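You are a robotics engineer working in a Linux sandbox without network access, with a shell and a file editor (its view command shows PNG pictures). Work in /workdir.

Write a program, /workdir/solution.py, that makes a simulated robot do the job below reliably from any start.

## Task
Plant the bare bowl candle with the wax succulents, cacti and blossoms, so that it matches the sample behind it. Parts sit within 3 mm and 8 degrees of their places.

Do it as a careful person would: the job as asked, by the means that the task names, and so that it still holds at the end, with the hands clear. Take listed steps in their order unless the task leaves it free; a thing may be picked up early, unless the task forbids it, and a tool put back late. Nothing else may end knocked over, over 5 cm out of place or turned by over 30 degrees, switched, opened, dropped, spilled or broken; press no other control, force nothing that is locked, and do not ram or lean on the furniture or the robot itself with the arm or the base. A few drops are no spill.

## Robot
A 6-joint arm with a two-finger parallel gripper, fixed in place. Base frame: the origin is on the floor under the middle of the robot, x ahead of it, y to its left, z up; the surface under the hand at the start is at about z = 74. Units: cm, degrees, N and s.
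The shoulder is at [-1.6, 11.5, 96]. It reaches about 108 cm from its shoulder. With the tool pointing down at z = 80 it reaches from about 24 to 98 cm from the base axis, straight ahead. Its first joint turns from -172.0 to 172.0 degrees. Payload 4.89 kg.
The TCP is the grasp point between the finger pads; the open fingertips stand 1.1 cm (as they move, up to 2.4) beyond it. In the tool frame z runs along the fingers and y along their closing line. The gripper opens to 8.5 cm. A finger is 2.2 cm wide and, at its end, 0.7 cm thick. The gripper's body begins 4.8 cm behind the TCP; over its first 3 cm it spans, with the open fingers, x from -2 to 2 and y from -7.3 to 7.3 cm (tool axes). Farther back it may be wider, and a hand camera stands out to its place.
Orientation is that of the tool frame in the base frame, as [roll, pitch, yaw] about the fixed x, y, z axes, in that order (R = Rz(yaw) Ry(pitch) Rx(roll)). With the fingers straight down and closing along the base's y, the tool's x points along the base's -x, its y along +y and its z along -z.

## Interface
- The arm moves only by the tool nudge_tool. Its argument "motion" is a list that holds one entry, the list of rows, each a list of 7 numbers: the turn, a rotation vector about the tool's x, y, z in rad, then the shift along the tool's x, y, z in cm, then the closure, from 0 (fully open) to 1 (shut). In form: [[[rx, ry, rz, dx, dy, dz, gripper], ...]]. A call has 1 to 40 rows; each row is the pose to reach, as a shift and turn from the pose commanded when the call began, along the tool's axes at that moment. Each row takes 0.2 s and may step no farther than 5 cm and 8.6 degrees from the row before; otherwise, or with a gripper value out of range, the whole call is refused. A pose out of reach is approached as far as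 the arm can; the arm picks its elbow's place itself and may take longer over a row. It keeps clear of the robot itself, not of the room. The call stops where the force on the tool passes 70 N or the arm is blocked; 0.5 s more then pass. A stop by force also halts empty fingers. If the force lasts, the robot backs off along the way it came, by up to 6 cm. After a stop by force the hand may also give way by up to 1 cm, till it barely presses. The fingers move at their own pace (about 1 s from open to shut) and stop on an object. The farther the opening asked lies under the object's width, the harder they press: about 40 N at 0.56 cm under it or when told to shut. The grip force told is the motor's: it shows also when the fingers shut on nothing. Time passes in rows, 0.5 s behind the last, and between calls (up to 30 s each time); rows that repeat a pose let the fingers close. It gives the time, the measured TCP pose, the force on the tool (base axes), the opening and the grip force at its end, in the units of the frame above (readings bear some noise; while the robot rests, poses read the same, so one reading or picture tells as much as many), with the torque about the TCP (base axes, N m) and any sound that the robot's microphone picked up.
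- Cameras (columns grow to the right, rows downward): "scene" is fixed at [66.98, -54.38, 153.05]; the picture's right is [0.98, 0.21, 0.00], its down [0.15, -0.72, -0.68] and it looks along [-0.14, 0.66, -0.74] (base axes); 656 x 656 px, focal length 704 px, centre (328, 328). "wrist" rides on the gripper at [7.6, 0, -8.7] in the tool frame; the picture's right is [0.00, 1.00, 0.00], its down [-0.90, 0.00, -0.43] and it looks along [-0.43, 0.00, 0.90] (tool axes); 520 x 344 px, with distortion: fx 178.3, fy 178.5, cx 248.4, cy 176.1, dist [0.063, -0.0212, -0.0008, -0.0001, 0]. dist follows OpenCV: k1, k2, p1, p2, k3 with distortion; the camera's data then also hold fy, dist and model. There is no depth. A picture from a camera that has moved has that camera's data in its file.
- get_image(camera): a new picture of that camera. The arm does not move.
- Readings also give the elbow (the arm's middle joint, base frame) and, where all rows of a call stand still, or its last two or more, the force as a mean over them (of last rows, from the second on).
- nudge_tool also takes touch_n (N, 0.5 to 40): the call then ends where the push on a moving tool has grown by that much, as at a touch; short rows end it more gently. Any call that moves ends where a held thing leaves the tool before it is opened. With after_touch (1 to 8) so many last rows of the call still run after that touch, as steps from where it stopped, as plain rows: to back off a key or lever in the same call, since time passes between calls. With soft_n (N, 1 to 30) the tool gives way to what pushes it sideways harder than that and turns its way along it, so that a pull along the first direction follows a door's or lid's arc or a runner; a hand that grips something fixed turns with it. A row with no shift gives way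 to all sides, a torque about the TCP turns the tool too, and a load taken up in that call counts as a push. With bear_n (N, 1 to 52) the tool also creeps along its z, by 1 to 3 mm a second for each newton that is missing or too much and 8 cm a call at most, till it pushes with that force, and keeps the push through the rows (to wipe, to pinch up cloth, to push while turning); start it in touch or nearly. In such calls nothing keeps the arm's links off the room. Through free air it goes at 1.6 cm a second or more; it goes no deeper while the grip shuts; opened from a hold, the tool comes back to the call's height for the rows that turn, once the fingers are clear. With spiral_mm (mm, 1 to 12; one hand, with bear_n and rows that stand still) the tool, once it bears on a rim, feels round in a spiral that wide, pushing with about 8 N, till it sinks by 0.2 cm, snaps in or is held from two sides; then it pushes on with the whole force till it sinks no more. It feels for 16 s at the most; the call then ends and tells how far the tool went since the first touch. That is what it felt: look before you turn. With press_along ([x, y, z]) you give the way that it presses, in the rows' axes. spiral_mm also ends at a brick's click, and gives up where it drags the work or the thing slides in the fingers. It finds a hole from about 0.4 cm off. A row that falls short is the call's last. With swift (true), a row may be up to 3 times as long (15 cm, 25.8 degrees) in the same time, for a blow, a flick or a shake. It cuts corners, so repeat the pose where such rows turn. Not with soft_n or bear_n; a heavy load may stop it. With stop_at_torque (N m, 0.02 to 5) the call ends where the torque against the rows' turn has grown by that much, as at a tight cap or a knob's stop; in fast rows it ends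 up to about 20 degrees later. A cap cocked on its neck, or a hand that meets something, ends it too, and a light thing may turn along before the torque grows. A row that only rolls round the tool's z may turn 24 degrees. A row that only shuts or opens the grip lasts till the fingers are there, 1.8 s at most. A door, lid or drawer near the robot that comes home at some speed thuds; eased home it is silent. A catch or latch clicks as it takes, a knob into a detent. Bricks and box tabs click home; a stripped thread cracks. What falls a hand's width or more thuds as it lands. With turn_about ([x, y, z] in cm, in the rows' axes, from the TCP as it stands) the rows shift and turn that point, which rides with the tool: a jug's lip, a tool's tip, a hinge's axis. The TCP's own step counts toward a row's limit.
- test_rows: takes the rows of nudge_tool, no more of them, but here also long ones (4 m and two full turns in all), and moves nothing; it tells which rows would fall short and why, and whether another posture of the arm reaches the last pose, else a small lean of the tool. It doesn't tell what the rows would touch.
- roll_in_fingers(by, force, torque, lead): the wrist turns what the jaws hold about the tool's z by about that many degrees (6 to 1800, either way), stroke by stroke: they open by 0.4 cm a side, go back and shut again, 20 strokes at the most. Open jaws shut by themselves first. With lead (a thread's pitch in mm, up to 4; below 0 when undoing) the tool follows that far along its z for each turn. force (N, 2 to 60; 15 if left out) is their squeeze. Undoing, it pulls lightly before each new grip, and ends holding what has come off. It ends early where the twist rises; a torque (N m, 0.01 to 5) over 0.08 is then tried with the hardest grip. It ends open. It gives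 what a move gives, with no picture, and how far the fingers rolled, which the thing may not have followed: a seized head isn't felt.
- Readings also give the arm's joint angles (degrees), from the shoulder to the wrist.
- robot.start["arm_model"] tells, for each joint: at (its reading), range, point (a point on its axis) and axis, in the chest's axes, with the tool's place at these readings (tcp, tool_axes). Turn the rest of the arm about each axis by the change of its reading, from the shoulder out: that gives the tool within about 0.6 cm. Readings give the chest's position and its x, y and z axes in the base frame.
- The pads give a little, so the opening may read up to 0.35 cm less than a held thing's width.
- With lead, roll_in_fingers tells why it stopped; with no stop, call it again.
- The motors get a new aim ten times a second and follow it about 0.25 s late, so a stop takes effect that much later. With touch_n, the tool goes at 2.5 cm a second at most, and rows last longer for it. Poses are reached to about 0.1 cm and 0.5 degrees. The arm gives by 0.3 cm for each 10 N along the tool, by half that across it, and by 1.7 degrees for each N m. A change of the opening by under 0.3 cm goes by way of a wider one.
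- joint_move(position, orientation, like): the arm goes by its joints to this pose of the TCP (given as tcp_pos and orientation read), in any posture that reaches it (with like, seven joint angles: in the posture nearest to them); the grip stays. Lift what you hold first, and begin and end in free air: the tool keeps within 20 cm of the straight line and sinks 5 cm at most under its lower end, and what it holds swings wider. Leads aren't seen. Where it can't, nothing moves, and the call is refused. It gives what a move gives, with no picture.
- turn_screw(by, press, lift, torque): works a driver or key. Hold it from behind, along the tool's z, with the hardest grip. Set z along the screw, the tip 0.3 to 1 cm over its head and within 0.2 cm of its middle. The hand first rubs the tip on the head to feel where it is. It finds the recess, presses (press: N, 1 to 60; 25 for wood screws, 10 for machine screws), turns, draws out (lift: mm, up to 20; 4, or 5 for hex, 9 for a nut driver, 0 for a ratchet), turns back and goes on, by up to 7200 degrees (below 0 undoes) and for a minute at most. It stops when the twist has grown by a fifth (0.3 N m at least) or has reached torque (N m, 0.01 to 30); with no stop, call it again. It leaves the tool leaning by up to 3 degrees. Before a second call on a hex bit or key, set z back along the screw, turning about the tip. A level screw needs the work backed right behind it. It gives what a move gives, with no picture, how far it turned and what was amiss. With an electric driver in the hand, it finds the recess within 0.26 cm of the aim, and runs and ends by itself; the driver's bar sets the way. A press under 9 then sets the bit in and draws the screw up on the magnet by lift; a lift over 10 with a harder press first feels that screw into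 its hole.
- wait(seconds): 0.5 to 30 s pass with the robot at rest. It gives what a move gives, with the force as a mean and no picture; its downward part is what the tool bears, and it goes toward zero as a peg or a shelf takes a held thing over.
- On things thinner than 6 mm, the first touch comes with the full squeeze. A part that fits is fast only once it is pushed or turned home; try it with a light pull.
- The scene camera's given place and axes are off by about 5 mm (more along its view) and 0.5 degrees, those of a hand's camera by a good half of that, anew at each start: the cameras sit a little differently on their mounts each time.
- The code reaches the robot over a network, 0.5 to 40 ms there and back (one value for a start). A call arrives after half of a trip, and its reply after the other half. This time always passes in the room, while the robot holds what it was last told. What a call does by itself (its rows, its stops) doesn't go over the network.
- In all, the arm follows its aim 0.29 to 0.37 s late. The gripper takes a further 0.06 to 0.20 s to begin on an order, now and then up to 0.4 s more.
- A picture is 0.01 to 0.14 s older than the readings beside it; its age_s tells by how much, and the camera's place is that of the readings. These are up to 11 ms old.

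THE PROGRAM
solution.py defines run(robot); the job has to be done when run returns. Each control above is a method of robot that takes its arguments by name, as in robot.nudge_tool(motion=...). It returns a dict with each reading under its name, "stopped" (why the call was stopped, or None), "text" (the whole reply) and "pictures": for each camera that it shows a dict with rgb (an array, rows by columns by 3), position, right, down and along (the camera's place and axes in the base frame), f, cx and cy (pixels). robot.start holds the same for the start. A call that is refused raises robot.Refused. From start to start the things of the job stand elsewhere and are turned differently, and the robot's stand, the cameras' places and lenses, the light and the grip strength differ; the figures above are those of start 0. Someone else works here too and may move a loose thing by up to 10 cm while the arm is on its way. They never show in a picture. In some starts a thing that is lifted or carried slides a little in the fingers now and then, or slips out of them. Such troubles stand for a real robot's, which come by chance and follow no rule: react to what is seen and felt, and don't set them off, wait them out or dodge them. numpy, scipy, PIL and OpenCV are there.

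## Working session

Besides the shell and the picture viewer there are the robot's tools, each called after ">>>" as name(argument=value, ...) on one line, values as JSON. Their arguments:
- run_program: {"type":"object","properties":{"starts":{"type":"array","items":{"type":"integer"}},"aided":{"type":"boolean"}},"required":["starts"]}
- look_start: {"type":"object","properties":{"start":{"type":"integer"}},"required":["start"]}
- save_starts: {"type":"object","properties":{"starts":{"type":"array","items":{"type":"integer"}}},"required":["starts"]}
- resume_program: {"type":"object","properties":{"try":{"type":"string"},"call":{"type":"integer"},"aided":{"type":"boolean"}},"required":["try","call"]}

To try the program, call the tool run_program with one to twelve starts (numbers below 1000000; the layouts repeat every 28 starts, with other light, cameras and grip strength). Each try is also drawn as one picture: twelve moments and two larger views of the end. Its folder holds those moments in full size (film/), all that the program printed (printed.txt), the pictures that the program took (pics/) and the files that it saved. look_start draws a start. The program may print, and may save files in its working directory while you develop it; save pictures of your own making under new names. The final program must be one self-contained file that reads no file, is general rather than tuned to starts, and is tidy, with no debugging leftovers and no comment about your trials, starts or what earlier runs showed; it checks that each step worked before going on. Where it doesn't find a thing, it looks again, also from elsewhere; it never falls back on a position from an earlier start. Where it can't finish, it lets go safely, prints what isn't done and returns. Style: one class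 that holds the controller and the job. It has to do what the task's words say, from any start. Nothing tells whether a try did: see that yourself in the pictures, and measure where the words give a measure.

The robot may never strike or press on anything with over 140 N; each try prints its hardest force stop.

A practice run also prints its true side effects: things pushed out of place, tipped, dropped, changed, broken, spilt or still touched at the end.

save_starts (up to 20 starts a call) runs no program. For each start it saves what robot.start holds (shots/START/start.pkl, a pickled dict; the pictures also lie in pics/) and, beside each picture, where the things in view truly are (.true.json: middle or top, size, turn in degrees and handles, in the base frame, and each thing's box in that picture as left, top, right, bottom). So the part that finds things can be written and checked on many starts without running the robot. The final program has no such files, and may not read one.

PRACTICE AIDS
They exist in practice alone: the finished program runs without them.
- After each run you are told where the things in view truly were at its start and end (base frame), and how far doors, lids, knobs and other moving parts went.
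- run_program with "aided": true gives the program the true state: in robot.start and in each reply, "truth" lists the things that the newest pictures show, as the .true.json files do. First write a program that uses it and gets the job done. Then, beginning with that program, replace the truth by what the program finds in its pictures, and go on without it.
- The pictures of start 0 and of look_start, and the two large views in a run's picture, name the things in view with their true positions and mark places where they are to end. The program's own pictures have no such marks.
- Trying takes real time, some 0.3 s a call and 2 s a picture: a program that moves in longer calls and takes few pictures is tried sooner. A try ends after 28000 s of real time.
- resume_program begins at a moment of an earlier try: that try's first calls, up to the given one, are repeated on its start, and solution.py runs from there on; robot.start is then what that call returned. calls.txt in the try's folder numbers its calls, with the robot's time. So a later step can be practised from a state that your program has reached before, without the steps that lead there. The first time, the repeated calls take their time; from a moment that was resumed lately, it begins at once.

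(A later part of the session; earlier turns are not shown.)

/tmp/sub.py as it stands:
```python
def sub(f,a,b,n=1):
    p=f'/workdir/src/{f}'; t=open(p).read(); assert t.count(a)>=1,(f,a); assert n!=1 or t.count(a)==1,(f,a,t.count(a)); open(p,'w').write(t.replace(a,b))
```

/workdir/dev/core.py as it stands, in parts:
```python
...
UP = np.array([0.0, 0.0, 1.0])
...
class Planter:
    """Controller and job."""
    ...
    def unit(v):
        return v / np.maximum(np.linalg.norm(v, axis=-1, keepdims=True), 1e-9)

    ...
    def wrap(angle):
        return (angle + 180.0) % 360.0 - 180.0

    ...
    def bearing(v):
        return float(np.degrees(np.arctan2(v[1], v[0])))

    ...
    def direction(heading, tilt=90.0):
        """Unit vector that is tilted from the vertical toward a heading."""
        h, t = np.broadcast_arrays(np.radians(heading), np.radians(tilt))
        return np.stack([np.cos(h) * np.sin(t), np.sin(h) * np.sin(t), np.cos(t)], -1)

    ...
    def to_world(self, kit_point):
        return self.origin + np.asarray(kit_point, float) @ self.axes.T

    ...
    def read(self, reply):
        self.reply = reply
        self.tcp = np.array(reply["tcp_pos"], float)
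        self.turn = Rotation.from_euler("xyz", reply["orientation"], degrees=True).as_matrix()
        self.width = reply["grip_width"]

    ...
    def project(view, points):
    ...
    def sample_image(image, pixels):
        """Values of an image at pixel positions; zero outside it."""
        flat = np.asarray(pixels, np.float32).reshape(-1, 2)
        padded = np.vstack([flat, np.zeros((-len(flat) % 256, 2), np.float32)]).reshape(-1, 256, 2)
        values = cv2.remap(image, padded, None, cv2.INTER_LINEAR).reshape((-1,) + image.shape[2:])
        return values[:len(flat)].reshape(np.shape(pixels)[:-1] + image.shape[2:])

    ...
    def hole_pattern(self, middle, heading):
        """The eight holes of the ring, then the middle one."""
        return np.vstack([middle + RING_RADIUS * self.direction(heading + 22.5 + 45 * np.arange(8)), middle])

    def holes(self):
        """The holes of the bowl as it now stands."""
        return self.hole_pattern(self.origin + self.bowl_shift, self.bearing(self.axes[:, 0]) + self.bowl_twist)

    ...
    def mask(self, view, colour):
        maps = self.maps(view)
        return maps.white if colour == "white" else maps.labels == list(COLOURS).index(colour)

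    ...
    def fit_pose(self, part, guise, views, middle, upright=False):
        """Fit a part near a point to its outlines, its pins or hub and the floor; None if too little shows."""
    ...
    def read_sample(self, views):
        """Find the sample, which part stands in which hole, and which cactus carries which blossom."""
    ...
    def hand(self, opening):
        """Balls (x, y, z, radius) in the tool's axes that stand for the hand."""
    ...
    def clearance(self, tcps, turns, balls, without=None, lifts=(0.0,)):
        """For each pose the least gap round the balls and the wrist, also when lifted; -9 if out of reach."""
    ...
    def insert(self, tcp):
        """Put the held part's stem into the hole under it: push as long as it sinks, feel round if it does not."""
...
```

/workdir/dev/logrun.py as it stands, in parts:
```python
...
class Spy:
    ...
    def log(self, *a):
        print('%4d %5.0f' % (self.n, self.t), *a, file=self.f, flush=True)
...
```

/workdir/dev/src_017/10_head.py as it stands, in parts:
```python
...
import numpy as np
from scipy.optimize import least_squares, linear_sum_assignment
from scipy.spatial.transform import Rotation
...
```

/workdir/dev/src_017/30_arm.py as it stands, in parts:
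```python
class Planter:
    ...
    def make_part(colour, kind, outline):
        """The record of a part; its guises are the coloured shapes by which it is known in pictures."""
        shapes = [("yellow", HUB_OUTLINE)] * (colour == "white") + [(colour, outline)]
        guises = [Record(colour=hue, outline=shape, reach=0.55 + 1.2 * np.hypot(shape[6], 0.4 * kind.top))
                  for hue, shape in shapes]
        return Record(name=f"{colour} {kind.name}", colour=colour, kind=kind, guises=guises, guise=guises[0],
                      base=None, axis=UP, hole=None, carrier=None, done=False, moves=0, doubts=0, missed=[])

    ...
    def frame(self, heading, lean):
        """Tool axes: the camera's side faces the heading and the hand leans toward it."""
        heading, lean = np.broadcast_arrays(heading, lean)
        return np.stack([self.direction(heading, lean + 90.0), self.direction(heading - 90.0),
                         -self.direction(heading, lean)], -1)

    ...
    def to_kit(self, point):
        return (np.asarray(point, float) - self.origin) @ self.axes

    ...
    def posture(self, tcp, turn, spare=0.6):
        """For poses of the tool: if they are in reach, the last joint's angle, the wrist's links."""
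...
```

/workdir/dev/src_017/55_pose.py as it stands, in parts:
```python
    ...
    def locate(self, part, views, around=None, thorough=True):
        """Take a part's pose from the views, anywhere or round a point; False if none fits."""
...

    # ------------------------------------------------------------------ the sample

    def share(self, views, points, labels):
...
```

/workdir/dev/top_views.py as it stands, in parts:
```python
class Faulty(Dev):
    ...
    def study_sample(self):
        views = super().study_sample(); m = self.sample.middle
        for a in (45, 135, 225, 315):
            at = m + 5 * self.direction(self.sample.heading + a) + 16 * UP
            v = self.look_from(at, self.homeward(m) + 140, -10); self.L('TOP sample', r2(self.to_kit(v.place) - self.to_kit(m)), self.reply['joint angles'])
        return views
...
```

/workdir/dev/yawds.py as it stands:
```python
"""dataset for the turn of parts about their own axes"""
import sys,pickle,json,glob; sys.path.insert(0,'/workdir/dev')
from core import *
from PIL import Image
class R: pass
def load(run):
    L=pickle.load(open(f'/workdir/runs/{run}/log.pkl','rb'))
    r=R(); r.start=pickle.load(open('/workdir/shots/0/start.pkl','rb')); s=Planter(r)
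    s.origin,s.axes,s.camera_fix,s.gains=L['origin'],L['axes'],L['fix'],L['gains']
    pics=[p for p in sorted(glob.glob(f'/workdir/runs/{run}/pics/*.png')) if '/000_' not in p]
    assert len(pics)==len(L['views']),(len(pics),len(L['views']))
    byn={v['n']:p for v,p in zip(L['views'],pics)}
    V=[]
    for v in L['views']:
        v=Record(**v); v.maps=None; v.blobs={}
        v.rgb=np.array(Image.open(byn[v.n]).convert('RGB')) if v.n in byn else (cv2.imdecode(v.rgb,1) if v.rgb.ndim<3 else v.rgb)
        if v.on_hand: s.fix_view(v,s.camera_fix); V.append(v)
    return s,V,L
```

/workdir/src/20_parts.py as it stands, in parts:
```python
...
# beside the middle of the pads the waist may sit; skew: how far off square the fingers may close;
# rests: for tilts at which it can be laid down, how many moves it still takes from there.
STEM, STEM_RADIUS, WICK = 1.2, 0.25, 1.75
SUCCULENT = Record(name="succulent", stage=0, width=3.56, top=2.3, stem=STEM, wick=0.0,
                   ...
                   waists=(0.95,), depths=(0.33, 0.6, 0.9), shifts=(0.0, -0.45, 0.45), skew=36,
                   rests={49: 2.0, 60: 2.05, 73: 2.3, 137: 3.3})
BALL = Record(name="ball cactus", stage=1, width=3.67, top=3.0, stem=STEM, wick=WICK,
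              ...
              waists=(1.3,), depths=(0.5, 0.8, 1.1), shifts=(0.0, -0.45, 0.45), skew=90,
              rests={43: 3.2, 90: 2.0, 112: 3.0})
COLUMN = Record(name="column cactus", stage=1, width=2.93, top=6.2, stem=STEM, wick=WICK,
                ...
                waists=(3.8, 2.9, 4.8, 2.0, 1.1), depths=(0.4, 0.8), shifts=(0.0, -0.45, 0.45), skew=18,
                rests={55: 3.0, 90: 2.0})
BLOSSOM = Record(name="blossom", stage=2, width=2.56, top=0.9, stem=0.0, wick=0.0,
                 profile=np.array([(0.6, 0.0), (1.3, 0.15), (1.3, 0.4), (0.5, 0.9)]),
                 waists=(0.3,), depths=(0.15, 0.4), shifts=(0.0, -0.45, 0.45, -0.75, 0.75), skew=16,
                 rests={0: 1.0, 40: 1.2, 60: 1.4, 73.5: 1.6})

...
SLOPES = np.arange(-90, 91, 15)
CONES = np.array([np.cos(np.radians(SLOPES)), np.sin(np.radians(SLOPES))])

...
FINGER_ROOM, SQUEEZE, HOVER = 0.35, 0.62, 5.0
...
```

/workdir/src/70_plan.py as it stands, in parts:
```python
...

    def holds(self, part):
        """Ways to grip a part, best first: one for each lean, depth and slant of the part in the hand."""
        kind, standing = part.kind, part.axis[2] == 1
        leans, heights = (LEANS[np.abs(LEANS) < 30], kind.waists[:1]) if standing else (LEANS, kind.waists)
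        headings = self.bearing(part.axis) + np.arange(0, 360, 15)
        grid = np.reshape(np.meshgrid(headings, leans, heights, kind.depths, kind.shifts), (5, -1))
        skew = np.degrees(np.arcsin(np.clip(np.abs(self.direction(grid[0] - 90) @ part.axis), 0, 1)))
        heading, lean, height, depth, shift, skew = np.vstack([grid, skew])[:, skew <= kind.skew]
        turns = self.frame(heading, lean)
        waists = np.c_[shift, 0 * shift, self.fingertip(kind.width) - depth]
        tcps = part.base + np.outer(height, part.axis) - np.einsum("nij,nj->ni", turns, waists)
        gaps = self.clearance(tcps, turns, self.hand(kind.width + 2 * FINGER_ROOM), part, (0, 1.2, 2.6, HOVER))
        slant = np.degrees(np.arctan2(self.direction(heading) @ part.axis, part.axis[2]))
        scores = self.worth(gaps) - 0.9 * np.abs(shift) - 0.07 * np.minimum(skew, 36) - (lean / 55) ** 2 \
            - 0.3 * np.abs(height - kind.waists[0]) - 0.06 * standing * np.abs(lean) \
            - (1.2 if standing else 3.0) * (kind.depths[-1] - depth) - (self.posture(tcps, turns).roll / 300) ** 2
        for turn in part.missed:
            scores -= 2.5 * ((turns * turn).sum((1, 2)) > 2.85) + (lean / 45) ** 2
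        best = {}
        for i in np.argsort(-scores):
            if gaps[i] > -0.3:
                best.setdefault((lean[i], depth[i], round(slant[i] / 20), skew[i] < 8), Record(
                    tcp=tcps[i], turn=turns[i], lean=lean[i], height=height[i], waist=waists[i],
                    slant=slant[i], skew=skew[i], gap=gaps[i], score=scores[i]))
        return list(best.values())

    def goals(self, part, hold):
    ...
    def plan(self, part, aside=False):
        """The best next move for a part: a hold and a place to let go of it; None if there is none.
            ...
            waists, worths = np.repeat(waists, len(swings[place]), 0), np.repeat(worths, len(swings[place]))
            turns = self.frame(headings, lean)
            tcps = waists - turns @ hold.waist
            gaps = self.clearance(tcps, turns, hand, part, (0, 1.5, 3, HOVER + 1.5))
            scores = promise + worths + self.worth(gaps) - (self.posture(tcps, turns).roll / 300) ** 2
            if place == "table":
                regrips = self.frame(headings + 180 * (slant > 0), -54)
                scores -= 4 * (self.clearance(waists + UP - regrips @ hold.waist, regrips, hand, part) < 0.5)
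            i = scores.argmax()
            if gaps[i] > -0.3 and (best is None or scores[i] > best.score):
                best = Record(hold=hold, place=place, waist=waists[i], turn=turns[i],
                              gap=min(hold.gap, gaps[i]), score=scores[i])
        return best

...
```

```bash
cd /workdir; cat > dev/yaw_cases.py <<'E'
import sys; sys.path.insert(0,'/workdir/dev')
from yawds import *
cases=[]
for run in sorted(glob.glob('/workdir/runs/019_*')):
    run=run.split('/')[-1]
    s,V,L=load(run); byn={v.n:v for v in V}
    lines=open(f'/workdir/runs/{run}/log.txt').read().split('\n')
    tops=[byn[int(l.split()[0])] for l in lines if 'TOP sample' in l]; obl=[v for v in V if v.n<tops[0].n][-2:]
    assert s.read_sample(obl); holes=s.hole_pattern(s.sample.middle,s.sample.heading)
    for p in s.parts:
        sb=holes[p.hole] if p.kind.stem else holes[p.carrier.hole]+UP*p.carrier.kind.top
        pose=s.fit_pose(p,p.guise,tops+obl,sb+UP*p.kind.top/2,upright=True)
        for l in lines:
            if 'TOP '+p.name in l:
                n=int(l.split()[0]); base=s.to_world(json.loads(l[l.index('['):l.index(']')+1]))
                t=byn[n].truth[p.name]
                cases.append(Record(run=run,name=p.name,kind=p.kind.name,sb=sb,sb2=pose and pose.misfit<.95 and pose.base,obl=obl,tops=tops,base=base,top=byn[n],vs=[v for v in V if v.n<n][-3:],head=s.sample.heading,yaw=t['yaw'],colour=p.colour,gains=s.gains,kit=s.bearing(s.axes[:,0])))
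    for v in V: v.maps=None; v.blobs={}; v.truth=None
pickle.dump(cases,open('/tmp/yawcases2.pkl','wb')); print(len(cases))
for nm in sorted({c.name for c in cases}):
    d=np.array([c.sb2-c.sb for c in cases if c.name==nm and isinstance(c.sb2,np.ndarray)]); print(nm,len(d),len(d) and (np.round(d.mean(0),2),np.round(d.std(0),2)))
E
python3 dev/yaw_cases.py; cat > /tmp/y5.py <<'E'
import sys; sys.path.insert(0,'/workdir/dev')
from yawds import *
C=pickle.load(open('/tmp/yawcases2.pkl','rb'))
r=R(); r.start=pickle.load(open('/workdir/shots/0/start.pkl','rb')); s=Planter(r)
def ortho(v,c,head,half=2.2,n=150):
    g=np.linspace(-half,half,n); X,Y=np.meshgrid(g,g)
    P=c+(-Y[...,None])*s.direction(head)+(-X[...,None])*s.direction(head+90)
    return cv2.remap(v.rgb,s.project(v,P).astype(np.float32),None,cv2.INTER_CUBIC)
rows=[]
for run in sys.argv[1:]:
    a,b=[],[]
    for p in s.parts:
        c=[c for c in C if c.run.endswith(run) and c.name==p.name][0]; h=p.kind.top*.7
        v=max(c.tops,key=lambda v:s.unit(v.place-c.sb)[2]); a.append(ortho(v,c.sb+h*UP,c.head)); b.append(ortho(c.top,c.base+h*UP,c.yaw+90))
    rows+=[np.hstack(a),np.hstack(b)]
Image.fromarray(np.vstack(rows)).save('/tmp/yaw.png')
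E
python3 /tmp/y5.py 401 405
```

```text
134
blue succulent 12 (array([0.08, 0.04, 0.05]), array([0.03, 0.02, 0.04]))
green column cactus 0 0
green succulent 12 (array([ 0.08, -0.01,  0.02]), array([0.03, 0.02, 0.04]))
orange ball cactus 12 (array([ 0.04, -0.  ,  0.02]), array([0.03, 0.03, 0.04]))
pink ball cactus 0 0
pink blossom 13 (array([ 0.04, -0.01,  0.05]), array([0.03, 0.03, 0.05]))
purple succulent 12 (array([-0.01,  0.02, -0.09]), array([0.03, 0.02, 0.05]))
red succulent 12 (array([ 0.05, -0.03, -0.13]), array([0.03, 0.02, 0.03]))
teal succulent 12 (array([ 0.07, -0.02, -0.02]), array([0.03, 0.03, 0.03]))
white blossom 12 (array([ 0.03, -0.  ,  0.09]), array([0.03, 0.03, 0.03]))
yellow succulent 12 (array([-0.02,  0.09,  0.07]), array([0.03, 0.03, 0.06]))
```

View /tmp/yaw.png

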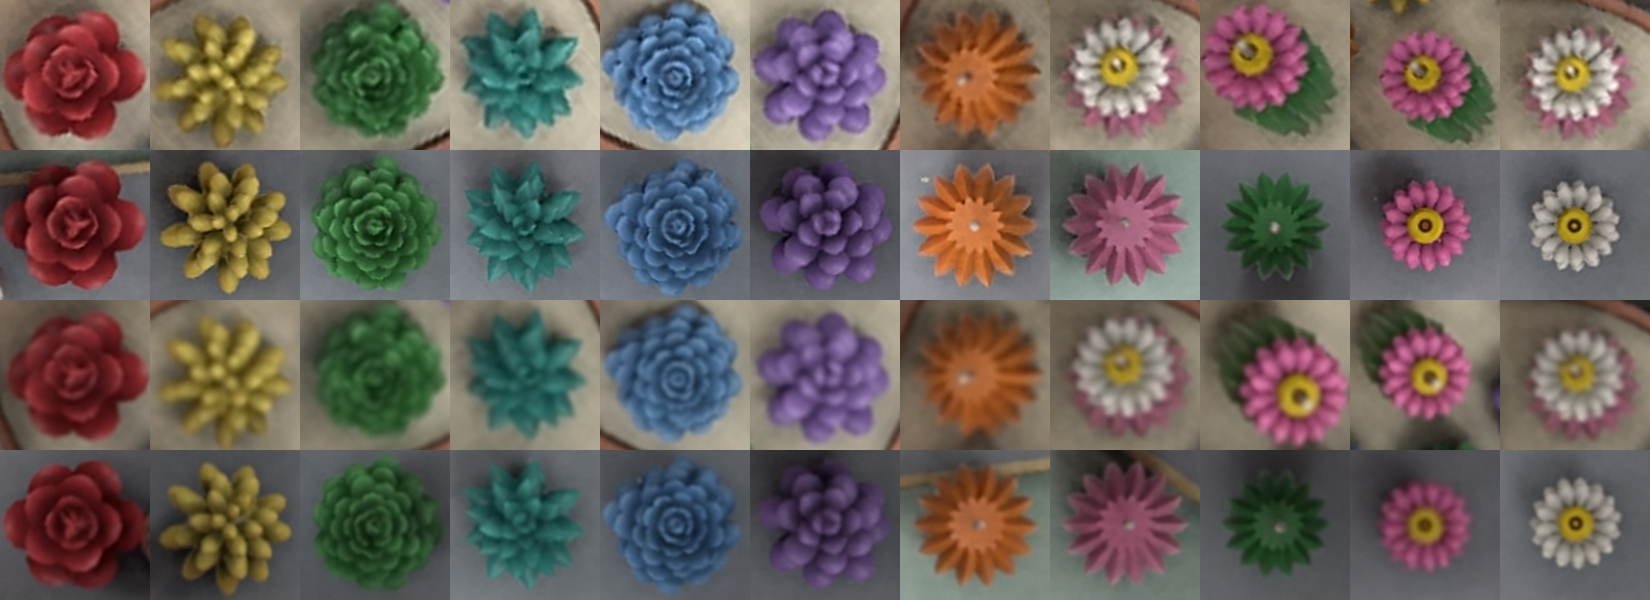

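```bash
cd /workdir; cat > /tmp/y6.py <<'E'
import sys; sys.path.insert(0,'/workdir/dev')
from yawds import *
from collections import defaultdict
from scipy.ndimage import gaussian_filter1d as gf
C=pickle.load(open('/tmp/yawcases2.pkl','rb'))
r=R(); r.start=pickle.load(open('/workdir/shots/0/start.pkl','rb')); s=Planter(r)
ANG=np.arange(0,360,2.)
FOLD={'succulent':1,'ball cactus':14,'column cactus':12,'blossom':16}
FACE={'succulent':((0.4,2.0),(1.8,1.0)),'ball cactus':((1.2,2.6),(1.8,1.5)),'column cactus':((1.35,5.0),(1.4,2.5)),'blossom':((0.7,0.6),(1.3,0.3))}
def tex(c,base,views,P):
    f=np.linspace(*P['face'][c.kind],12); pts=base+f[:,:1,None]*s.direction(ANG)[None]+f[:,1:,None]*UP
    d=f[-1]-f[0]; N=s.unit(-d[1]*s.direction(ANG)*P['nr']+d[0]*UP)
    acc=0;W=1e-3
    for v in views:
        px=s.project(v,pts); rgb=s.sample_image(v.rgb.astype(np.float32),px); g=np.log(rgb.mean(-1)+12)
        if P['mode']=='mask':
            own=s.sample_image(s.mask(v,c.colour).astype(np.float32),px)
            med=np.median(g[own>.5]) if (own>.5).any() else 0; g=own*(g-med)+(1-own)*-P['bg']
        elif P['mode']=='chroma':
            g=np.log(rgb.max(-1)-rgb.min(-1)+P['bg']) if c.colour!='white' else g
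        g=g-gf(g,P['sig'],axis=1,mode='wrap')
        w=np.clip((N*s.unit(v.place-pts)).sum(-1),0,1)**P['pw']*(rgb.max(-1)>0)*(20/np.linalg.norm(v.place-base))**2
        acc=acc+w*np.tanh(g/P['t']); W=W+w
    return acc/W**P['wn']
def match(a,b):
    return np.fft.irfft((np.fft.rfft(a)*np.conj(np.fft.rfft(b))).sum(0))/np.sqrt((a**2).sum()*(b**2).sum()+1e-9)
def test(show=False,**kw):
    P=dict(face=FACE,mode='lum',sig=9,pw=4,t=.15,wn=.5,bg=.4,nr=1,sv='tops',pv='top',sh=.12); P.update(kw)
    res=defaultdict(list)
    for c in C:
        s.gains=c.gains
        sh=[np.array([x,y,0])*P['sh'] for x in (-1,0,1) for y in (-1,0,1)] if P['sh'] else [0]
        b=tex(c,c.sb,c.tops+(c.obl if P['sv']=='all' else []),P)
        cc=np.max([match(tex(c,c.base+d,[c.top]+(c.vs if P['pv']=='all' else []) if P['pv']!='vs' else c.vs,P),b) for d in sh],0)
        n=FOLD[c.kind]; true=c.yaw+90-c.head; e=s.wrap((ANG-true)*n)/n
        res[c.name].append((round(e[cc.argmax()]),cc[abs(e)<5].max()-cc[abs(e)>9].max()))
    print(kw if 'face' not in kw else '', '|', ' '.join('%s:%d/%.2f/%.2f'%(k[:2]+k.split()[1][:2],sum(abs(e)>5 for e,_ in v),min(m for _,m in v),np.median([m for _,m in v])) for k,v in res.items()))
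    if show:
        for k,v in res.items(): print(k,[e for e,_ in v])
if __name__=='__main__':
    test(True)
    test(mode='mask'); test(mode='chroma',bg=10); test(pv='all'); test(pv='all',sv='all'); test(pv='vs'); test(mode='chroma',bg=10,pv='all',sv='all'); test(mode='mask',pv='all',sv='all')
E
time python3 /tmp/y6.py
```

```text
{} | resu:2/-0.12/0.23 yesu:0/0.19/0.28 grsu:0/0.15/0.24 tesu:0/0.12/0.25 blsu:0/0.21/0.33 pusu:0/0.14/0.29 orba:3/-0.06/0.07 piba:2/-0.00/0.18 grco:7/0.00/0.00 pibl:3/-0.10/0.05 whbl:2/-0.08/0.06
red succulent [2, 0, 1, 0, 1, -72, -5, 2, 0, 74, 1, 0]
yellow succulent [2, 1, 1, 0, 0, -1, 0, 0, 2, 1, 1, 0]
green succulent [0, -1, 1, -2, -1, -3, 0, 2, 0, -1, 1, -2]
teal succulent [4, 2, 3, 1, 3, 1, 2, 2, 2, 3, 3, 0]
blue succulent [0, 1, -1, -2, -1, -1, 1, 0, 0, -1, -1, 0]
purple succulent [2, 1, 1, -2, 1, 0, 0, 3, -1, 1, 3, 0]
orange ball cactus [0, 5, 6, 1, -2, 11, -1, -1, 4, -2, -1, 12]
pink ball cactus [8, 7, 5, 0, 3, 5, 5, 3, 3, 2, -1, 3, 3]
green column cactus [15, -14, 4, 2, 1, 11, -13, -13, -4, 3, 13, -6]
pink blossom [2, 10, 1, -10, 1, -1, 0, 2, 0, 2, 1, 9, -2]
white blossom [2, 1, 1, 4, -9, -9, 0, 3, 0, 1, 1, 0]
{'mode': 'mask'} | resu:0/0.12/0.19 yesu:0/0.26/0.33 grsu:0/0.17/0.26 tesu:0/0.22/0.36 blsu:0/0.20/0.30 pusu:0/0.22/0.29 orba:0/0.07/0.25 piba:0/0.11/0.20 grco:7/0.00/0.00 pibl:3/-0.10/0.07 whbl:2/-0.03/0.04
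{'mode': 'chroma', 'bg': 10} | resu:0/0.11/0.20 yesu:0/0.24/0.32 grsu:0/0.18/0.27 tesu:0/0.26/0.32 blsu:0/0.21/0.26 pusu:0/0.16/0.29 orba:1/-0.03/0.48 piba:0/0.19/0.48 grco:7/0.00/0.00 pibl:4/-0.10/0.08 whbl:2/-0.08/0.06
{'pv': 'all'} | resu:3/-0.28/0.16 yesu:0/0.19/0.31 grsu:0/0.14/0.19 tesu:0/0.16/0.27 blsu:0/0.17/0.23 pusu:0/0.20/0.34 orba:0/0.11/0.23 piba:0/0.06/0.13 grco:8/-0.07/0.00 pibl:2/-0.07/0.07 whbl:3/-0.09/0.05
{'pv': 'all', 'sv': 'all'} | resu:3/-0.30/0.18 yesu:0/0.19/0.32 grsu:0/0.08/0.20 tesu:0/0.18/0.25 blsu:0/0.15/0.20 pusu:0/0.22/0.35 orba:0/0.13/0.30 piba:0/0.09/0.14 grco:10/-0.12/-0.01 pibl:2/-0.08/0.07 whbl:3/-0.09/0.06
{'pv': 'vs'} | resu:5/-0.13/0.01 yesu:0/0.16/0.29 grsu:1/0.02/0.10 tesu:0/0.08/0.18 blsu:9/-0.13/-0.06 pusu:0/0.20/0.31 orba:0/0.13/0.23 piba:0/0.03/0.12 grco:8/-0.07/0.00 pibl:1/0.02/0.13 whbl:5/-0.06/0.02
{'mode': 'chroma', 'bg': 10, 'pv': 'all', 'sv': 'all'} | resu:0/0.04/0.20 yesu:0/0.30/0.33 grsu:0/0.13/0.27 tesu:0/0.26/0.34 blsu:0/0.26/0.32 pusu:0/0.22/0.34 orba:0/0.03/0.34 piba:0/0.20/0.30 grco:5/-0.21/0.04 pibl:3/-0.11/0.08 whbl:3/-0.09/0.06
{'mode': 'mask', 'pv': 'all', 'sv': 'all'} | resu:1/0.02/0.16 yesu:0/0.26/0.37 grsu:0/0.16/0.24 tesu:0/0.28/0.39 blsu:0/0.24/0.28 pusu:0/0.30/0.38 orba:0/0.13/0.33 piba:0/0.10/0.14 grco:10/-0.10/-0.01 pibl:2/-0.07/0.09 whbl:6/-0.05/0.03
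real	0m44.135s
user	0m41.891s
sys	0m2.388s
```

```bash
cd /workdir; cat > /tmp/y7.py <<'E'
import sys; sys.path[:0]=['/workdir/dev','/tmp']
from y6 import *
def val(c,v,pts,mode,P):
    px=s.project(v,pts); rgb=s.sample_image(v.rgb.astype(np.float32),px)
    if mode=='lum' or (mode in('chroma','mask') and c.colour=='white'): return np.log(rgb.mean(-1)+12)
    if mode=='chroma': return np.log(np.ptp(rgb,axis=-1)+10)
    if mode=='mask': return s.sample_image(s.mask(v,c.colour).astype(np.float32),px)
    if mode=='own':
        own=s.unit(np.median(rgb[:P.get('m',4)].reshape(-1,3),0)); return np.log(rgb@own+15)-P['k']*np.linalg.norm(s.unit(rgb+5)-own,axis=-1)
def phase(c,mode,face,**P):
    f=np.linspace(*face[c.kind],12); pts=c.base+f[:,:1,None]*s.direction(ANG)[None]+f[:,1:,None]*UP; n=FOLD[c.kind]; s.gains=c.gains
    best=0
    for x in (-1,0,1):
      for y in (-1,0,1):
        g=val(c,c.top,pts+np.array([x,y,0])*.1,mode,P); g=np.tanh((g-gf(g,9,axis=1,mode='wrap'))/.15)
        z=(g*np.exp(1j*n*np.radians(ANG-c.yaw-90))).mean()
        if abs(z)>abs(best): best=z
    return np.degrees(np.angle(best))/n,abs(best)
F1={'ball cactus':((1.2,2.6),(1.85,1.4)),'column cactus':((1.0,5.8),(1.5,4.6)),'blossom':((0.8,0.6),(1.3,0.3))}
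F2={'ball cactus':((1.45,2.2),(1.85,1.4)),'column cactus':((1.2,5.3),(1.5,4.9)),'blossom':((1.0,0.5),(1.3,0.3))}
for face in (F1,F2):
  for mode,P in (('lum',{}),('chroma',{}),('own',dict(k=3))):
    print(mode,P)
    for nm in ('orange ball cactus','pink ball cactus','green column cactus','pink blossom','white blossom'):
        r=[phase(c,mode,face,**P) for c in C if c.name==nm]; print('   ',nm[:12],[round(a) for a,_ in r],'amp min %.2f med %.2f'%(min(b for _,b in r),np.median([b for _,b in r])))
E
time python3 /tmp/y7.py
```

```text
lum {}
    orange ball  [12, -12, -12, -12, -12, 0, 12, 12, -5, 12, -12, 1] amp min 0.14 med 0.20
    pink ball ca [-12, -12, 13, 13, 12, -13, 12, -13, -13, -13, 13, 13, -13] amp min 0.10 med 0.34
    green column [13, 11, 13, 8, 10, 9, -5, -4, 7, 10, 15, -12] amp min 0.13 med 0.16
    pink blossom [-9, 0, 0, 9, 8, 10, 11, 10, 0, -10, 11, -5, 11] amp min 0.04 med 0.11
    white blosso [10, 8, 8, 9, 10, 11, 9, 7, 8, 1, 9, 10] amp min 0.09 med 0.10
chroma {}
    orange ball  [-13, -13, -12, 13, -13, 12, 12, 13, -11, 13, -13, -13] amp min 0.16 med 0.49
    pink ball ca [-12, -13, 13, -13, 12, -13, 13, -13, 13, -13, -13, 13, 13] amp min 0.26 med 0.45
    green column [8, -15, -14, 8, -2, 3, 15, -10, -8, -13, -4, -11] amp min 0.10 med 0.15
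    pink blossom [8, 5, 8, 8, 7, 8, 9, 5, 5, 7, 9, 6, 9] amp min 0.02 med 0.08
    white blosso [10, 8, 8, 9, 10, 11, 9, 7, 8, 1, 9, 10] amp min 0.09 med 0.10
own {'k': 3}
    orange ball  [-13, -13, -12, 13, -13, 12, 12, 13, -10, 13, -12, -13] amp min 0.17 med 0.49
    pink ball ca [-12, -12, -13, 13, 12, -13, 13, -13, 13, -13, 13, 13, 12] amp min 0.22 med 0.45
    green column [4, 6, -13, -1, -9, 5, 0, 10, 10, 6, 15, -11] amp min 0.12 med 0.15
    pink blossom [6, 9, 0, 8, 8, 8, 9, 9, 5, -11, 9, 6, 9] amp min 0.03 med 0.10
    white blosso [10, 8, 8, 9, 10, 11, 9, 8, 8, 1, 9, 10] amp min 0.09 med 0.10
lum {}
    orange ball  [-2, -11, -5, -11, -11, 1, -13, 13, -11, 12, -11, 0] amp min 0.14 med 0.17
    pink ball ca [-12, -12, 7, -13, 12, -13, -12, -12, -12, -13, -11, -13, -13] amp min 0.11 med 0.33
    green column [14, 9, -10, -1, -11, 8, -5, -3, 8, 9, -14, 11] amp min 0.09 med 0.12
    pink blossom [-9, 1, -10, 9, 8, 5, -10, 11, 0, -10, 6, -5, 11] amp min 0.06 med 0.11
    white blosso [10, -1, 8, 8, 10, 10, 4, 4, 8, 1, 9, 10] amp min 0.10 med 0.12
chroma {}
    orange ball  [-13, -13, -12, 13, -13, 12, 12, 13, -11, 13, -12, -13] amp min 0.17 med 0.57
    pink ball ca [-12, -12, -13, -13, 12, -13, 13, -13, 13, -13, -13, -13, 13] amp min 0.36 med 0.55
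    green column [9, 2, -14, 10, -3, 3, -15, -10, -8, -14, -4, -12] amp min 0.06 med 0.10
    pink blossom [8, 5, 7, 7, 7, 7, 8, 5, 5, 2, 6, 6, 8] amp min 0.03 med 0.11
    white blosso [10, -1, 8, 8, 10, 10, 4, 4, 8, 1, 9, 10] amp min 0.10 med 0.12
own {'k': 3}
    orange ball  [-13, -13, -12, 13, -13, 12, 12, 13, -11, 13, -12, -13] amp min 0.18 med 0.45
    pink ball ca [-12, -12, 13, -13, 12, -13, 13, -12, -13, -13, -13, -13, 13] amp min 0.27 med 0.41
    green column [12, 7, -10, -1, -13, 5, 0, 10, 8, 6, -15, 11] amp min 0.11 med 0.14
    pink blossom [6, 8, 0, 8, 7, 8, 9, 6, 5, -11, 6, 6, 9] amp min 0.04 med 0.12
    white blosso [10, -1, 8, 8, 10, 10, 9, 4, 8, 1, 9, 9] amp min 0.09 med 0.12
real	0m2.168s
user	0m2.082s
sys	0m0.238s
```

```bash
cd /workdir; cat > /tmp/y8.py <<'E'
import sys; sys.path[:0]=['/workdir/dev','/tmp']
src=open('/tmp/y7.py').read().split('for face in (F1')[0]; exec(src)
for nm in ('orange ball cactus','green column cactus','pink blossom','white blossom'):
    Z=[]
    for c in C:
        if c.name!=nm: continue
        f=np.linspace(*F1[c.kind],12); pts=c.base+f[:,:1,None]*s.direction(ANG)[None]+f[:,1:,None]*UP
        g=val(c,c.top,pts,'chroma',{}); g=np.tanh((g-gf(g,9,axis=1,mode='wrap'))/.15)
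        Z.append([(g*np.exp(1j*n*np.radians(ANG-c.yaw-90))).mean(1) for n in range(8,22)])
    Z=np.array(Z); print(nm,{n+8:round(float(a),2) for n,a in enumerate(np.abs(Z.mean(2)).mean(0))}); n=np.abs(Z.mean(2)).mean(0).argmax()
    print('  fold',n+8,'phase',np.round(np.degrees(np.angle(Z[:,n].mean(1)))/(n+8)),'by ring',np.round(np.abs(Z[:,n].mean(0)),2))
E
python3 /tmp/y8.py
```

```text
orange ball cactus {8: 0.02, 9: 0.02, 10: 0.02, 11: 0.02, 12: 0.03, 13: 0.12, 14: 0.45, 15: 0.1, 16: 0.04, 17: 0.02, 18: 0.01, 19: 0.01, 20: 0.01, 21: 0.01}
  fold 14 phase [-13. -13. -12.  13. -13.  12.  12.  13. -10.  13. -13. -13.] by ring [0.21 0.27 0.33 0.41 0.46 0.5  0.52 0.53 0.54 0.54 0.54 0.52]
green column cactus {8: 0.04, 9: 0.03, 10: 0.03, 11: 0.03, 12: 0.04, 13: 0.11, 14: 0.38, 15: 0.13, 16: 0.04, 17: 0.02, 18: 0.01, 19: 0.02, 20: 0.01, 21: 0.01}
  fold 14 phase [-13. -12. -13.  13.  13.  13. -13.  13. -13. -13. -12.  12.] by ring [0.21 0.25 0.3  0.34 0.39 0.42 0.44 0.46 0.46 0.46 0.44 0.41]
pink blossom {8: 0.02, 9: 0.02, 10: 0.01, 11: 0.01, 12: 0.07, 13: 0.09, 14: 0.05, 15: 0.14, 16: 0.03, 17: 0.01, 18: 0.0, 19: 0.01, 20: 0.01, 21: 0.0}
  fold 15 phase [-7. -7. -8. -7. -8. -7. -7. -7. -7. -7. -7. -8. -7.] by ring [0.01 0.01 0.01 0.01 0.01 0.03 0.07 0.13 0.23 0.33 0.41 0.46]
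white blossom {8: 0.01, 9: 0.02, 10: 0.01, 11: 0.02, 12: 0.12, 13: 0.22, 14: 0.08, 15: 0.14, 16: 0.03, 17: 0.02, 18: 0.01, 19: 0.01, 20: 0.01, 21: 0.01}
  fold 13 phase [-11. -11. -11. -11. -12. -11. -11. -11. -10. -11. -11. -12.] by ring [0.21 0.19 0.2  0.22 0.26 0.3  0.33 0.32 0.28 0.18 0.08 0.03]
```

```bash
cd /workdir; cat > /tmp/y9.py <<'E'
import sys; sys.path[:0]=['/workdir/dev','/tmp']
from y6 import *
FOLD={'succulent':1,'ball cactus':14,'column cactus':14,'blossom':1}
FACE={'succulent':((0.4,2.0),(1.8,1.0)),'ball cactus':((1.45,2.2),(1.85,1.4)),'column cactus':((1.2,5.3),(1.5,4.9)),'blossom':((0.7,0.6),(1.3,0.3))}
def pat(c,base,v,P):
    f=np.linspace(*P['face'][c.kind],12); pts=base+f[:,:1,None]*s.direction(ANG)+f[:,1:,None]*UP
    rgb=s.sample_image(v.rgb.astype(np.float32),s.project(v,pts))
    g=np.log((rgb.mean(-1) if c.colour=='white' else np.ptp(rgb,axis=-1))+10)
    return np.tanh((g-gf(g,P['sig'],mode='wrap'))/P['t'])
def test(show=False,**kw):
    P=dict(face=FACE,sig=9,t=.15,k=0,sh=.12,n=4); P.update(kw); res=defaultdict(list)
    for c in C:
        sh=[np.array([x,y,0])*P['sh'] for x in (-1,0,1) for y in (-1,0,1)] if P['sh'] else [0]; n=FOLD[c.kind]
        tops=sorted(c.tops,key=lambda v:-s.unit(v.place-c.sb)[2])[:P['n']]
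        b=sum(pat(c,c.sb,v,P)*s.unit(v.place-c.sb)[2]**P['k'] for v in tops) if n==1 else np.tile(np.cos(np.radians(n*(ANG-c.head-90))),(12,1))
        cc=np.max([match(pat(c,c.base+d,c.top,P),b) for d in sh],0)
        true=c.yaw+90-c.head; e=s.wrap((ANG-true)*n)/n
        res[c.name].append((round(e[cc.argmax()]),cc[abs(e)<5].max()-cc[abs(e)>9].max()))
    print({k:v for k,v in kw.items() if k!='face'}, '|', ' '.join('%s:%d/%.2f/%.2f'%(k[:2]+k.split()[1][:2],sum(abs(e)>4 for e,_ in v),min(m for _,m in v),np.median([m for _,m in v])) for k,v in res.items() if show or 'cact' not in k))
    if show:
        for k,v in res.items(): print(k,[e for e,_ in v])
test(True); test(n=1); test(k=10); test(k=20); test(k=10,sh=0); test(k=10,sig=6); test(k=10,sig=14); test(k=10,t=.08); test(k=10,t=.3)
for f in (((0.4,2.0),(2.0,0.9)),((0.4,1.8),(1.8,0.8)),((0.6,2.1),(1.8,1.2))): print(f); test(k=10,face=FACE|{'succulent':f,'blossom':((0.6,0.65),(1.35,0.3))})
E
python3 /tmp/y9.py
```

```text
{} | resu:0/0.12/0.23 yesu:0/0.19/0.27 grsu:0/0.16/0.28 tesu:0/0.24/0.31 blsu:0/0.17/0.27 pusu:0/0.14/0.29 orba:0/0.11/1.01 piba:0/0.85/0.98 grco:0/0.45/0.83 pibl:6/-0.12/0.01 whbl:6/-0.09/0.01
red succulent [0, 0, -1, -2, -1, 0, -1, 0, 0, 0, 1, 0]
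yellow succulent [0, -1, 1, -2, 0, -1, 0, 0, 0, 1, 1, 0]
green succulent [4, -1, 1, 0, 1, 1, 0, 0, -2, -1, 1, 0]
teal succulent [2, 0, 1, -1, -1, -1, 0, 2, 0, 1, 1, -2]
blue succulent [-2, 1, 1, -2, -1, -1, -1, 0, 0, 3, -1, -2]
purple succulent [2, 1, 1, 0, 1, 0, 0, 3, 1, -1, 1, 0]
orange ball cactus [0, 0, 0, 0, 0, 0, 0, 0, 2, 0, 0, 0]
pink ball cactus [1, 0, 0, 0, -1, 0, 0, 0, 0, 0, 0, 0, 0]
green column cactus [0, 1, 0, 0, 0, 0, 0, 0, 0, 0, 0, -1]
pink blossom [2, 167, 1, 24, 1, -169, 0, 0, 0, -24, 1, 169, -168]
white blossom [2, 167, 1, 26, -167, 167, 0, 26, 0, 1, -167, 0]
{'n': 1} | resu:0/0.18/0.31 yesu:0/0.25/0.35 grsu:0/0.19/0.29 tesu:0/0.27/0.36 blsu:0/0.29/0.36 pusu:0/0.12/0.31 pibl:5/-0.06/0.01 whbl:7/-0.11/-0.01
{'k': 10} | resu:0/0.14/0.25 yesu:0/0.20/0.32 grsu:0/0.19/0.29 tesu:0/0.26/0.32 blsu:0/0.22/0.30 pusu:0/0.14/0.33 pibl:6/-0.12/0.00 whbl:5/-0.09/0.03
{'k': 20} | resu:0/0.16/0.27 yesu:0/0.21/0.34 grsu:0/0.20/0.30 tesu:0/0.27/0.33 blsu:0/0.25/0.32 pusu:0/0.13/0.32 pibl:8/-0.11/-0.01 whbl:6/-0.12/0.00
{'k': 10, 'sh': 0} | resu:0/0.19/0.29 yesu:0/0.08/0.28 grsu:0/0.01/0.29 tesu:0/0.16/0.34 blsu:0/0.33/0.42 pusu:0/0.07/0.34 pibl:10/-0.20/-0.06 whbl:8/-0.26/-0.05
{'k': 10, 'sig': 6} | resu:0/0.11/0.20 yesu:0/0.17/0.26 grsu:0/0.18/0.25 tesu:0/0.21/0.28 blsu:0/0.21/0.26 pusu:0/0.12/0.23 pibl:6/-0.13/0.00 whbl:5/-0.09/0.03
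{'k': 10, 'sig': 14} | resu:0/0.13/0.22 yesu:0/0.22/0.33 grsu:0/0.15/0.30 tesu:0/0.28/0.37 blsu:0/0.15/0.25 pusu:0/0.21/0.37 pibl:7/-0.10/-0.02 whbl:5/-0.08/0.02
{'k': 10, 't': 0.08} | resu:0/0.17/0.25 yesu:0/0.21/0.32 grsu:0/0.18/0.29 tesu:0/0.28/0.36 blsu:0/0.20/0.28 pusu:0/0.20/0.37 pibl:7/-0.10/-0.02 whbl:6/-0.11/0.01
{'k': 10, 't': 0.3} | resu:0/0.10/0.21 yesu:0/0.17/0.27 grsu:0/0.19/0.29 tesu:0/0.20/0.27 blsu:0/0.25/0.31 pusu:0/0.13/0.27 pibl:7/-0.13/-0.01 whbl:5/-0.08/0.03
((0.4, 2.0), (2.0, 0.9))
{'k': 10} | resu:0/0.17/0.22 yesu:0/0.21/0.30 grsu:0/0.20/0.28 tesu:0/0.11/0.24 blsu:0/0.25/0.30 pusu:0/0.15/0.26 pibl:8/-0.13/-0.02 whbl:6/-0.09/0.00
((0.4, 1.8), (1.8, 0.8))
{'k': 10} | resu:0/0.13/0.20 yesu:0/0.24/0.33 grsu:0/0.13/0.23 tesu:0/0.24/0.31 blsu:0/0.18/0.29 pusu:0/0.13/0.29 pibl:8/-0.13/-0.02 whbl:6/-0.09/0.00
((0.6, 2.1), (1.8, 1.2))
{'k': 10} | resu:0/0.18/0.25 yesu:0/0.24/0.29 grsu:0/0.21/0.34 tesu:0/0.22/0.29 blsu:0/0.26/0.32 pusu:0/0.17/0.33 pibl:8/-0.13/-0.02 whbl:6/-0.09/0.00
```

```bash
cd /workdir; cp -r src dev/src_019; cat > /tmp/e2.py <<'E'
import sys; sys.path.insert(0,'/tmp')
from sub import sub
sub('10_head.py','from scipy.optimize','from scipy.ndimage import gaussian_filter1d\nfrom scipy.optimize')
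sub('20_parts.py','''# rests: for tilts at which it can be laid down, how many moves it still takes from there.
''','''# rests: for tilts at which it can be laid down, how many moves it still takes from there;
# face: the stretch of the profile that shows its leaves or ribs; repeats: how often these repeat in a turn.
''')
sub('20_parts.py','''rests={49: 2.0, 60: 2.05, 73: 2.3, 137: 3.3})''','''rests={49: 2.0, 60: 2.05, 73: 2.3, 137: 3.3}, face=((0.5, 2.05), (1.8, 1.1)), repeats=1)''')
sub('20_parts.py','''rests={43: 3.2, 90: 2.0, 112: 3.0})''','''rests={43: 3.2, 90: 2.0, 112: 3.0}, face=((1.45, 2.2), (1.85, 1.4)), repeats=14)''')
sub('20_parts.py','''rests={55: 3.0, 90: 2.0})''','''rests={55: 3.0, 90: 2.0}, face=((1.2, 5.3), (1.5, 4.9)), repeats=14)''')
sub('20_parts.py','''rests={0: 1.0, 40: 1.2, 60: 1.4, 73.5: 1.6})''','''rests={0: 1.0, 40: 1.2, 60: 1.4, 73.5: 1.6}, face=((0.7, 0.6), (1.3, 0.3)), repeats=1)''')
sub('20_parts.py','''CONES = np''','''SPINS = np.arange(-180, 180, 2)
CONES = np''')
sub('30_arm.py','''                      base=None, axis=UP, hole=None, carrier=None, done=False, moves=0, doubts=0, missed=[])''',
'''                      hole=None, carrier=None, pattern=None, base=None, axis=UP, spin=None,
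                      done=False, moves=0, doubts=0, missed=[])''')
sub('55_pose.py','''    # ------------------------------------------------------------------ the sample
''','''    def pattern(self, part, base, heading, view):
        """The leaves of an upright part as seen from above: rings of light and dark, counted from a heading."""
        face = np.linspace(*part.kind.face, 12)[..., None]
        points = base + face[:, :1] * self.direction(heading + SPINS) + face[:, 1:] * UP
        rgb = self.sample_image(view.rgb.astype(np.float32), self.project(view, points))
        tone = np.log((rgb.mean(-1) if part.colour == "white" else np.ptp(rgb, axis=-1)) + 10)
        tone = np.tanh((tone - gaussian_filter1d(tone, 10, mode="wrap")) / 0.1)
        return tone / max(np.linalg.norm(tone), 1e-6)

    def spin_of(self, part, view):
        """How far an upright part has to be turned about its axis to look as it does in the sample.

        A blossom looks nearly alike in many turns; of these, the one that it has is preferred.
        """
        heading = self.bearing(self.axes[:, 0]) + self.bowl_twist
        bases = part.base + 0.12 * np.mgrid[-1:2, -1:2, 0:1].reshape(3, -1).T
        seen = np.fft.rfft([self.pattern(part, base, heading, view) for base in bases])
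        fits = np.fft.fftshift(np.fft.irfft((np.fft.rfft(part.pattern) * seen.conj()).sum(1)).max(0))
        return SPINS[(fits + 0.25 * (part.kind is BLOSSOM) * (np.abs(SPINS) < 7)).argmax()]

    # ------------------------------------------------------------------ the sample
''')
t=open('/workdir/src/55_pose.py').read()
t+='''
    def read_patterns(self, views):
        """Note how each part is turned in the sample.  Blossoms hide the cacti's ribs; these have a groove in front."""
        holes = self.hole_pattern(self.sample.middle, self.sample.heading)
        for part in self.parts:
            base = holes[part.carrier.hole] + part.carrier.kind.top * UP if part.carrier else holes[part.hole]
            view = max(views, key=lambda view: self.unit(view.place - base)[2])
            ribs = -np.cos(np.radians(part.kind.repeats * SPINS))
            part.pattern = ribs if part.kind.repeats > 1 else self.pattern(part, base, self.sample.heading, view)
'''
open('/workdir/src/55_pose.py','w').write(t)
sub('70_plan.py','''    def holds(self, part):
''','''    def rate_grips(self, part, turns, heights, waists):
        """The TCPs that put a part's waist at given places in the hand, the gaps round the hand and their worth."""
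        tcps = part.base + np.outer(heights, part.axis) - (turns @ waists[..., None])[..., 0]
        gaps = self.clearance(tcps, turns, self.hand(part.kind.width + 2 * FINGER_ROOM), part, (0, 1.2, 2.6, HOVER))
        worths = self.worth(gaps) - (self.posture(tcps, turns).roll / 300) ** 2
        return tcps, gaps, worths - 2.5 * sum((turns * turn).sum((1, 2)) > 2.85 for turn in part.missed)

    def holds(self, part):
''')
sub('70_plan.py','''        tcps = part.base + np.outer(height, part.axis) - np.einsum("nij,nj->ni", turns, waists)
        gaps = self.clearance(tcps, turns, self.hand(kind.width + 2 * FINGER_ROOM), part, (0, 1.2, 2.6, HOVER))
''','''        tcps, gaps, worths = self.rate_grips(part, turns, height, waists)
''')
sub('70_plan.py','''        scores = self.worth(gaps) - 0.9 * np.abs(shift) - 0.07 * np.minimum(skew, 36) - (lean / 55) ** 2 \\
            - 0.3 * np.abs(height - kind.waists[0]) - 0.06 * standing * np.abs(lean) \\
            - (1.2 if standing else 3.0) * (kind.depths[-1] - depth) - (self.posture(tcps, turns).roll / 300) ** 2
        for turn in part.missed:
            scores -= 2.5 * ((turns * turn).sum((1, 2)) > 2.85) + (lean / 45) ** 2
''','''        scores = worths - 0.9 * np.abs(shift) - 0.07 * np.minimum(skew, 36) - 0.3 * np.abs(height - kind.waists[0]) \\
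            - (1 + 1.5 * len(part.missed)) * (lean / 55) ** 2 - 0.06 * standing * np.abs(lean) \\
            - (1.2 if standing else 3.0) * (kind.depths[-1] - depth)
''')
sub('70_plan.py','''                    tcp=tcps[i], turn=turns[i], lean=lean[i], height=height[i], waist=waists[i],
                    slant=slant[i], skew=skew[i], gap=gaps[i], score=scores[i]))
        return list(best.values())
''','''                    tcp=tcps[i], turn=turns[i], heading=heading[i], lean=lean[i], height=height[i], waist=waists[i],
                    slant=slant[i], skew=skew[i], gap=gaps[i], worth=worths[i], score=scores[i]))
        return list(best.values())

    def swung_holds(self, part, hold, headings):
        """A hold, swung round the upright part so that letting go at each heading leaves it turned as in the sample."""
        period = 360 / part.kind.repeats
        swings = (headings - part.spin - hold.heading + period / 2) % period - period / 2
        turns = self.frame(hold.heading + swings, hold.lean)
        return [Record(**{**vars(hold), "turn": turn, "tcp": tcp, "gap": gap, "worth": worth})
                for turn, tcp, gap, worth in zip(turns, *self.rate_grips(part, turns, hold.height, hold.waist))]
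''')
sub('70_plan.py','''            i = scores.argmax()
            if gaps[i] > -0.3 and (best is None or scores[i] > best.score):
                best = Record(hold=hold, place=place, waist=waists[i], turn=turns[i],
                              gap=min(hold.gap, gaps[i]), score=scores[i])
''','''            holds = [hold] * len(headings)
            if place == "seat" and part.spin is not None:
                holds = self.swung_holds(part, hold, headings)
                scores += [swung.worth - hold.worth for swung in holds]
            i = scores.argmax()
            gap = min(holds[i].gap, gaps[i])
            if gap > -0.3 and (best is None or scores[i] > best.score):
                best = Record(hold=holds[i], place=place, waist=waists[i], turn=turns[i], gap=gap, score=scores[i])
''')
E
python3 /tmp/e2.py; ./build.sh; cat > dev/t_spin.py <<'E'
"""plans with and without the turn matched, in the states of logged tries"""
import sys,time; sys.path.insert(0,'/workdir/dev')
from yawds import *
from multiprocessing import Pool
def one(run):
    s,V,L=load(run); out=[]; rng=np.random.default_rng(1)
    lines=open(f'/workdir/runs/{run}/log.txt').read().split('\n'); byn={v.n:v for v in V}
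    tops=[byn[int(l.split()[0])] for l in lines if 'TOP sample' in l]; s.read_sample([v for v in V if v.n<tops[0].n][-2:]); s.read_patterns(tops)
    vs=[v for v in V if v.n<tops[-1].n+18]
    for p in sorted(s.parts,key=lambda p:-p.kind.top): s.locate(p,vs)
    for l in lines:
        for p in s.parts:
            if 'TOP '+p.name in l:
                v=byn[int(l.split()[0])]
                for q in s.parts:
                    t=v.truth.get(q.name)
                    if t and t['tilt']<4: q.axis=UP; q.base=np.array(t['centre'])-UP*(t['size'][2]/2-q.kind.stem); q.done=np.hypot(*s.to_kit(q.base)[:2])<8
                p.base=s.to_world(json.loads(l[l.index('['):l.index(']')+1])); p.axis=UP
                spin=s.spin_of(p,v); n=p.kind.repeats; e=s.wrap((v.truth[p.name]['yaw']+90+spin-s.bearing(s.axes[:,0]))*n)/n
                p.spin=None; a=s.plan(p); r=[]
                for p.spin in [spin]+([rng.uniform(-180,180) for _ in range(3)] if abs(spin)>7 else []):
                    t0=time.time(); b=s.plan(p); r.append('%s %.2f l%d %.1f'%(b.place,b.gap,b.hold.lean,b.score-a.score) if b else 'NONE'); bad=not b or b.gap<min(a.gap,.15)-.01 or b.place!='seat' or b.score<a.score-1.5
                    if bad: r[-1]='**'+r[-1]
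                out.append((e,'%s %-12s spin %4d err %3.0f free %.2f l%d | %s  t%.1f'%(run[-3:],p.name[:12],spin,e,a.gap,a.hold.lean,' | '.join(r),time.time()-t0)))
    return out
if __name__=='__main__':
    R_=sum(Pool(6).map(one,[r.split('/')[-1] for r in sorted(glob.glob('/workdir/runs/019_*'))]),[])
    print(len(R_),'errors',np.round(np.percentile([abs(e) for e,_ in R_],[50,90,100]),1))
    for e,l in R_:
        if '**' in l or abs(e)>4: print(l)
E
nproc; time OMP_NUM_THREADS=1 python3 dev/t_spin.py
```

```text
2
134 errors [ 0.2  0.9 91.9]
410 pink blossom spin    2 err  92 free 0.15 l0 | seat 0.15 l0 -0.0  t2.1
real	2m55.381s
user	5m35.567s
sys	0m7.062s
```

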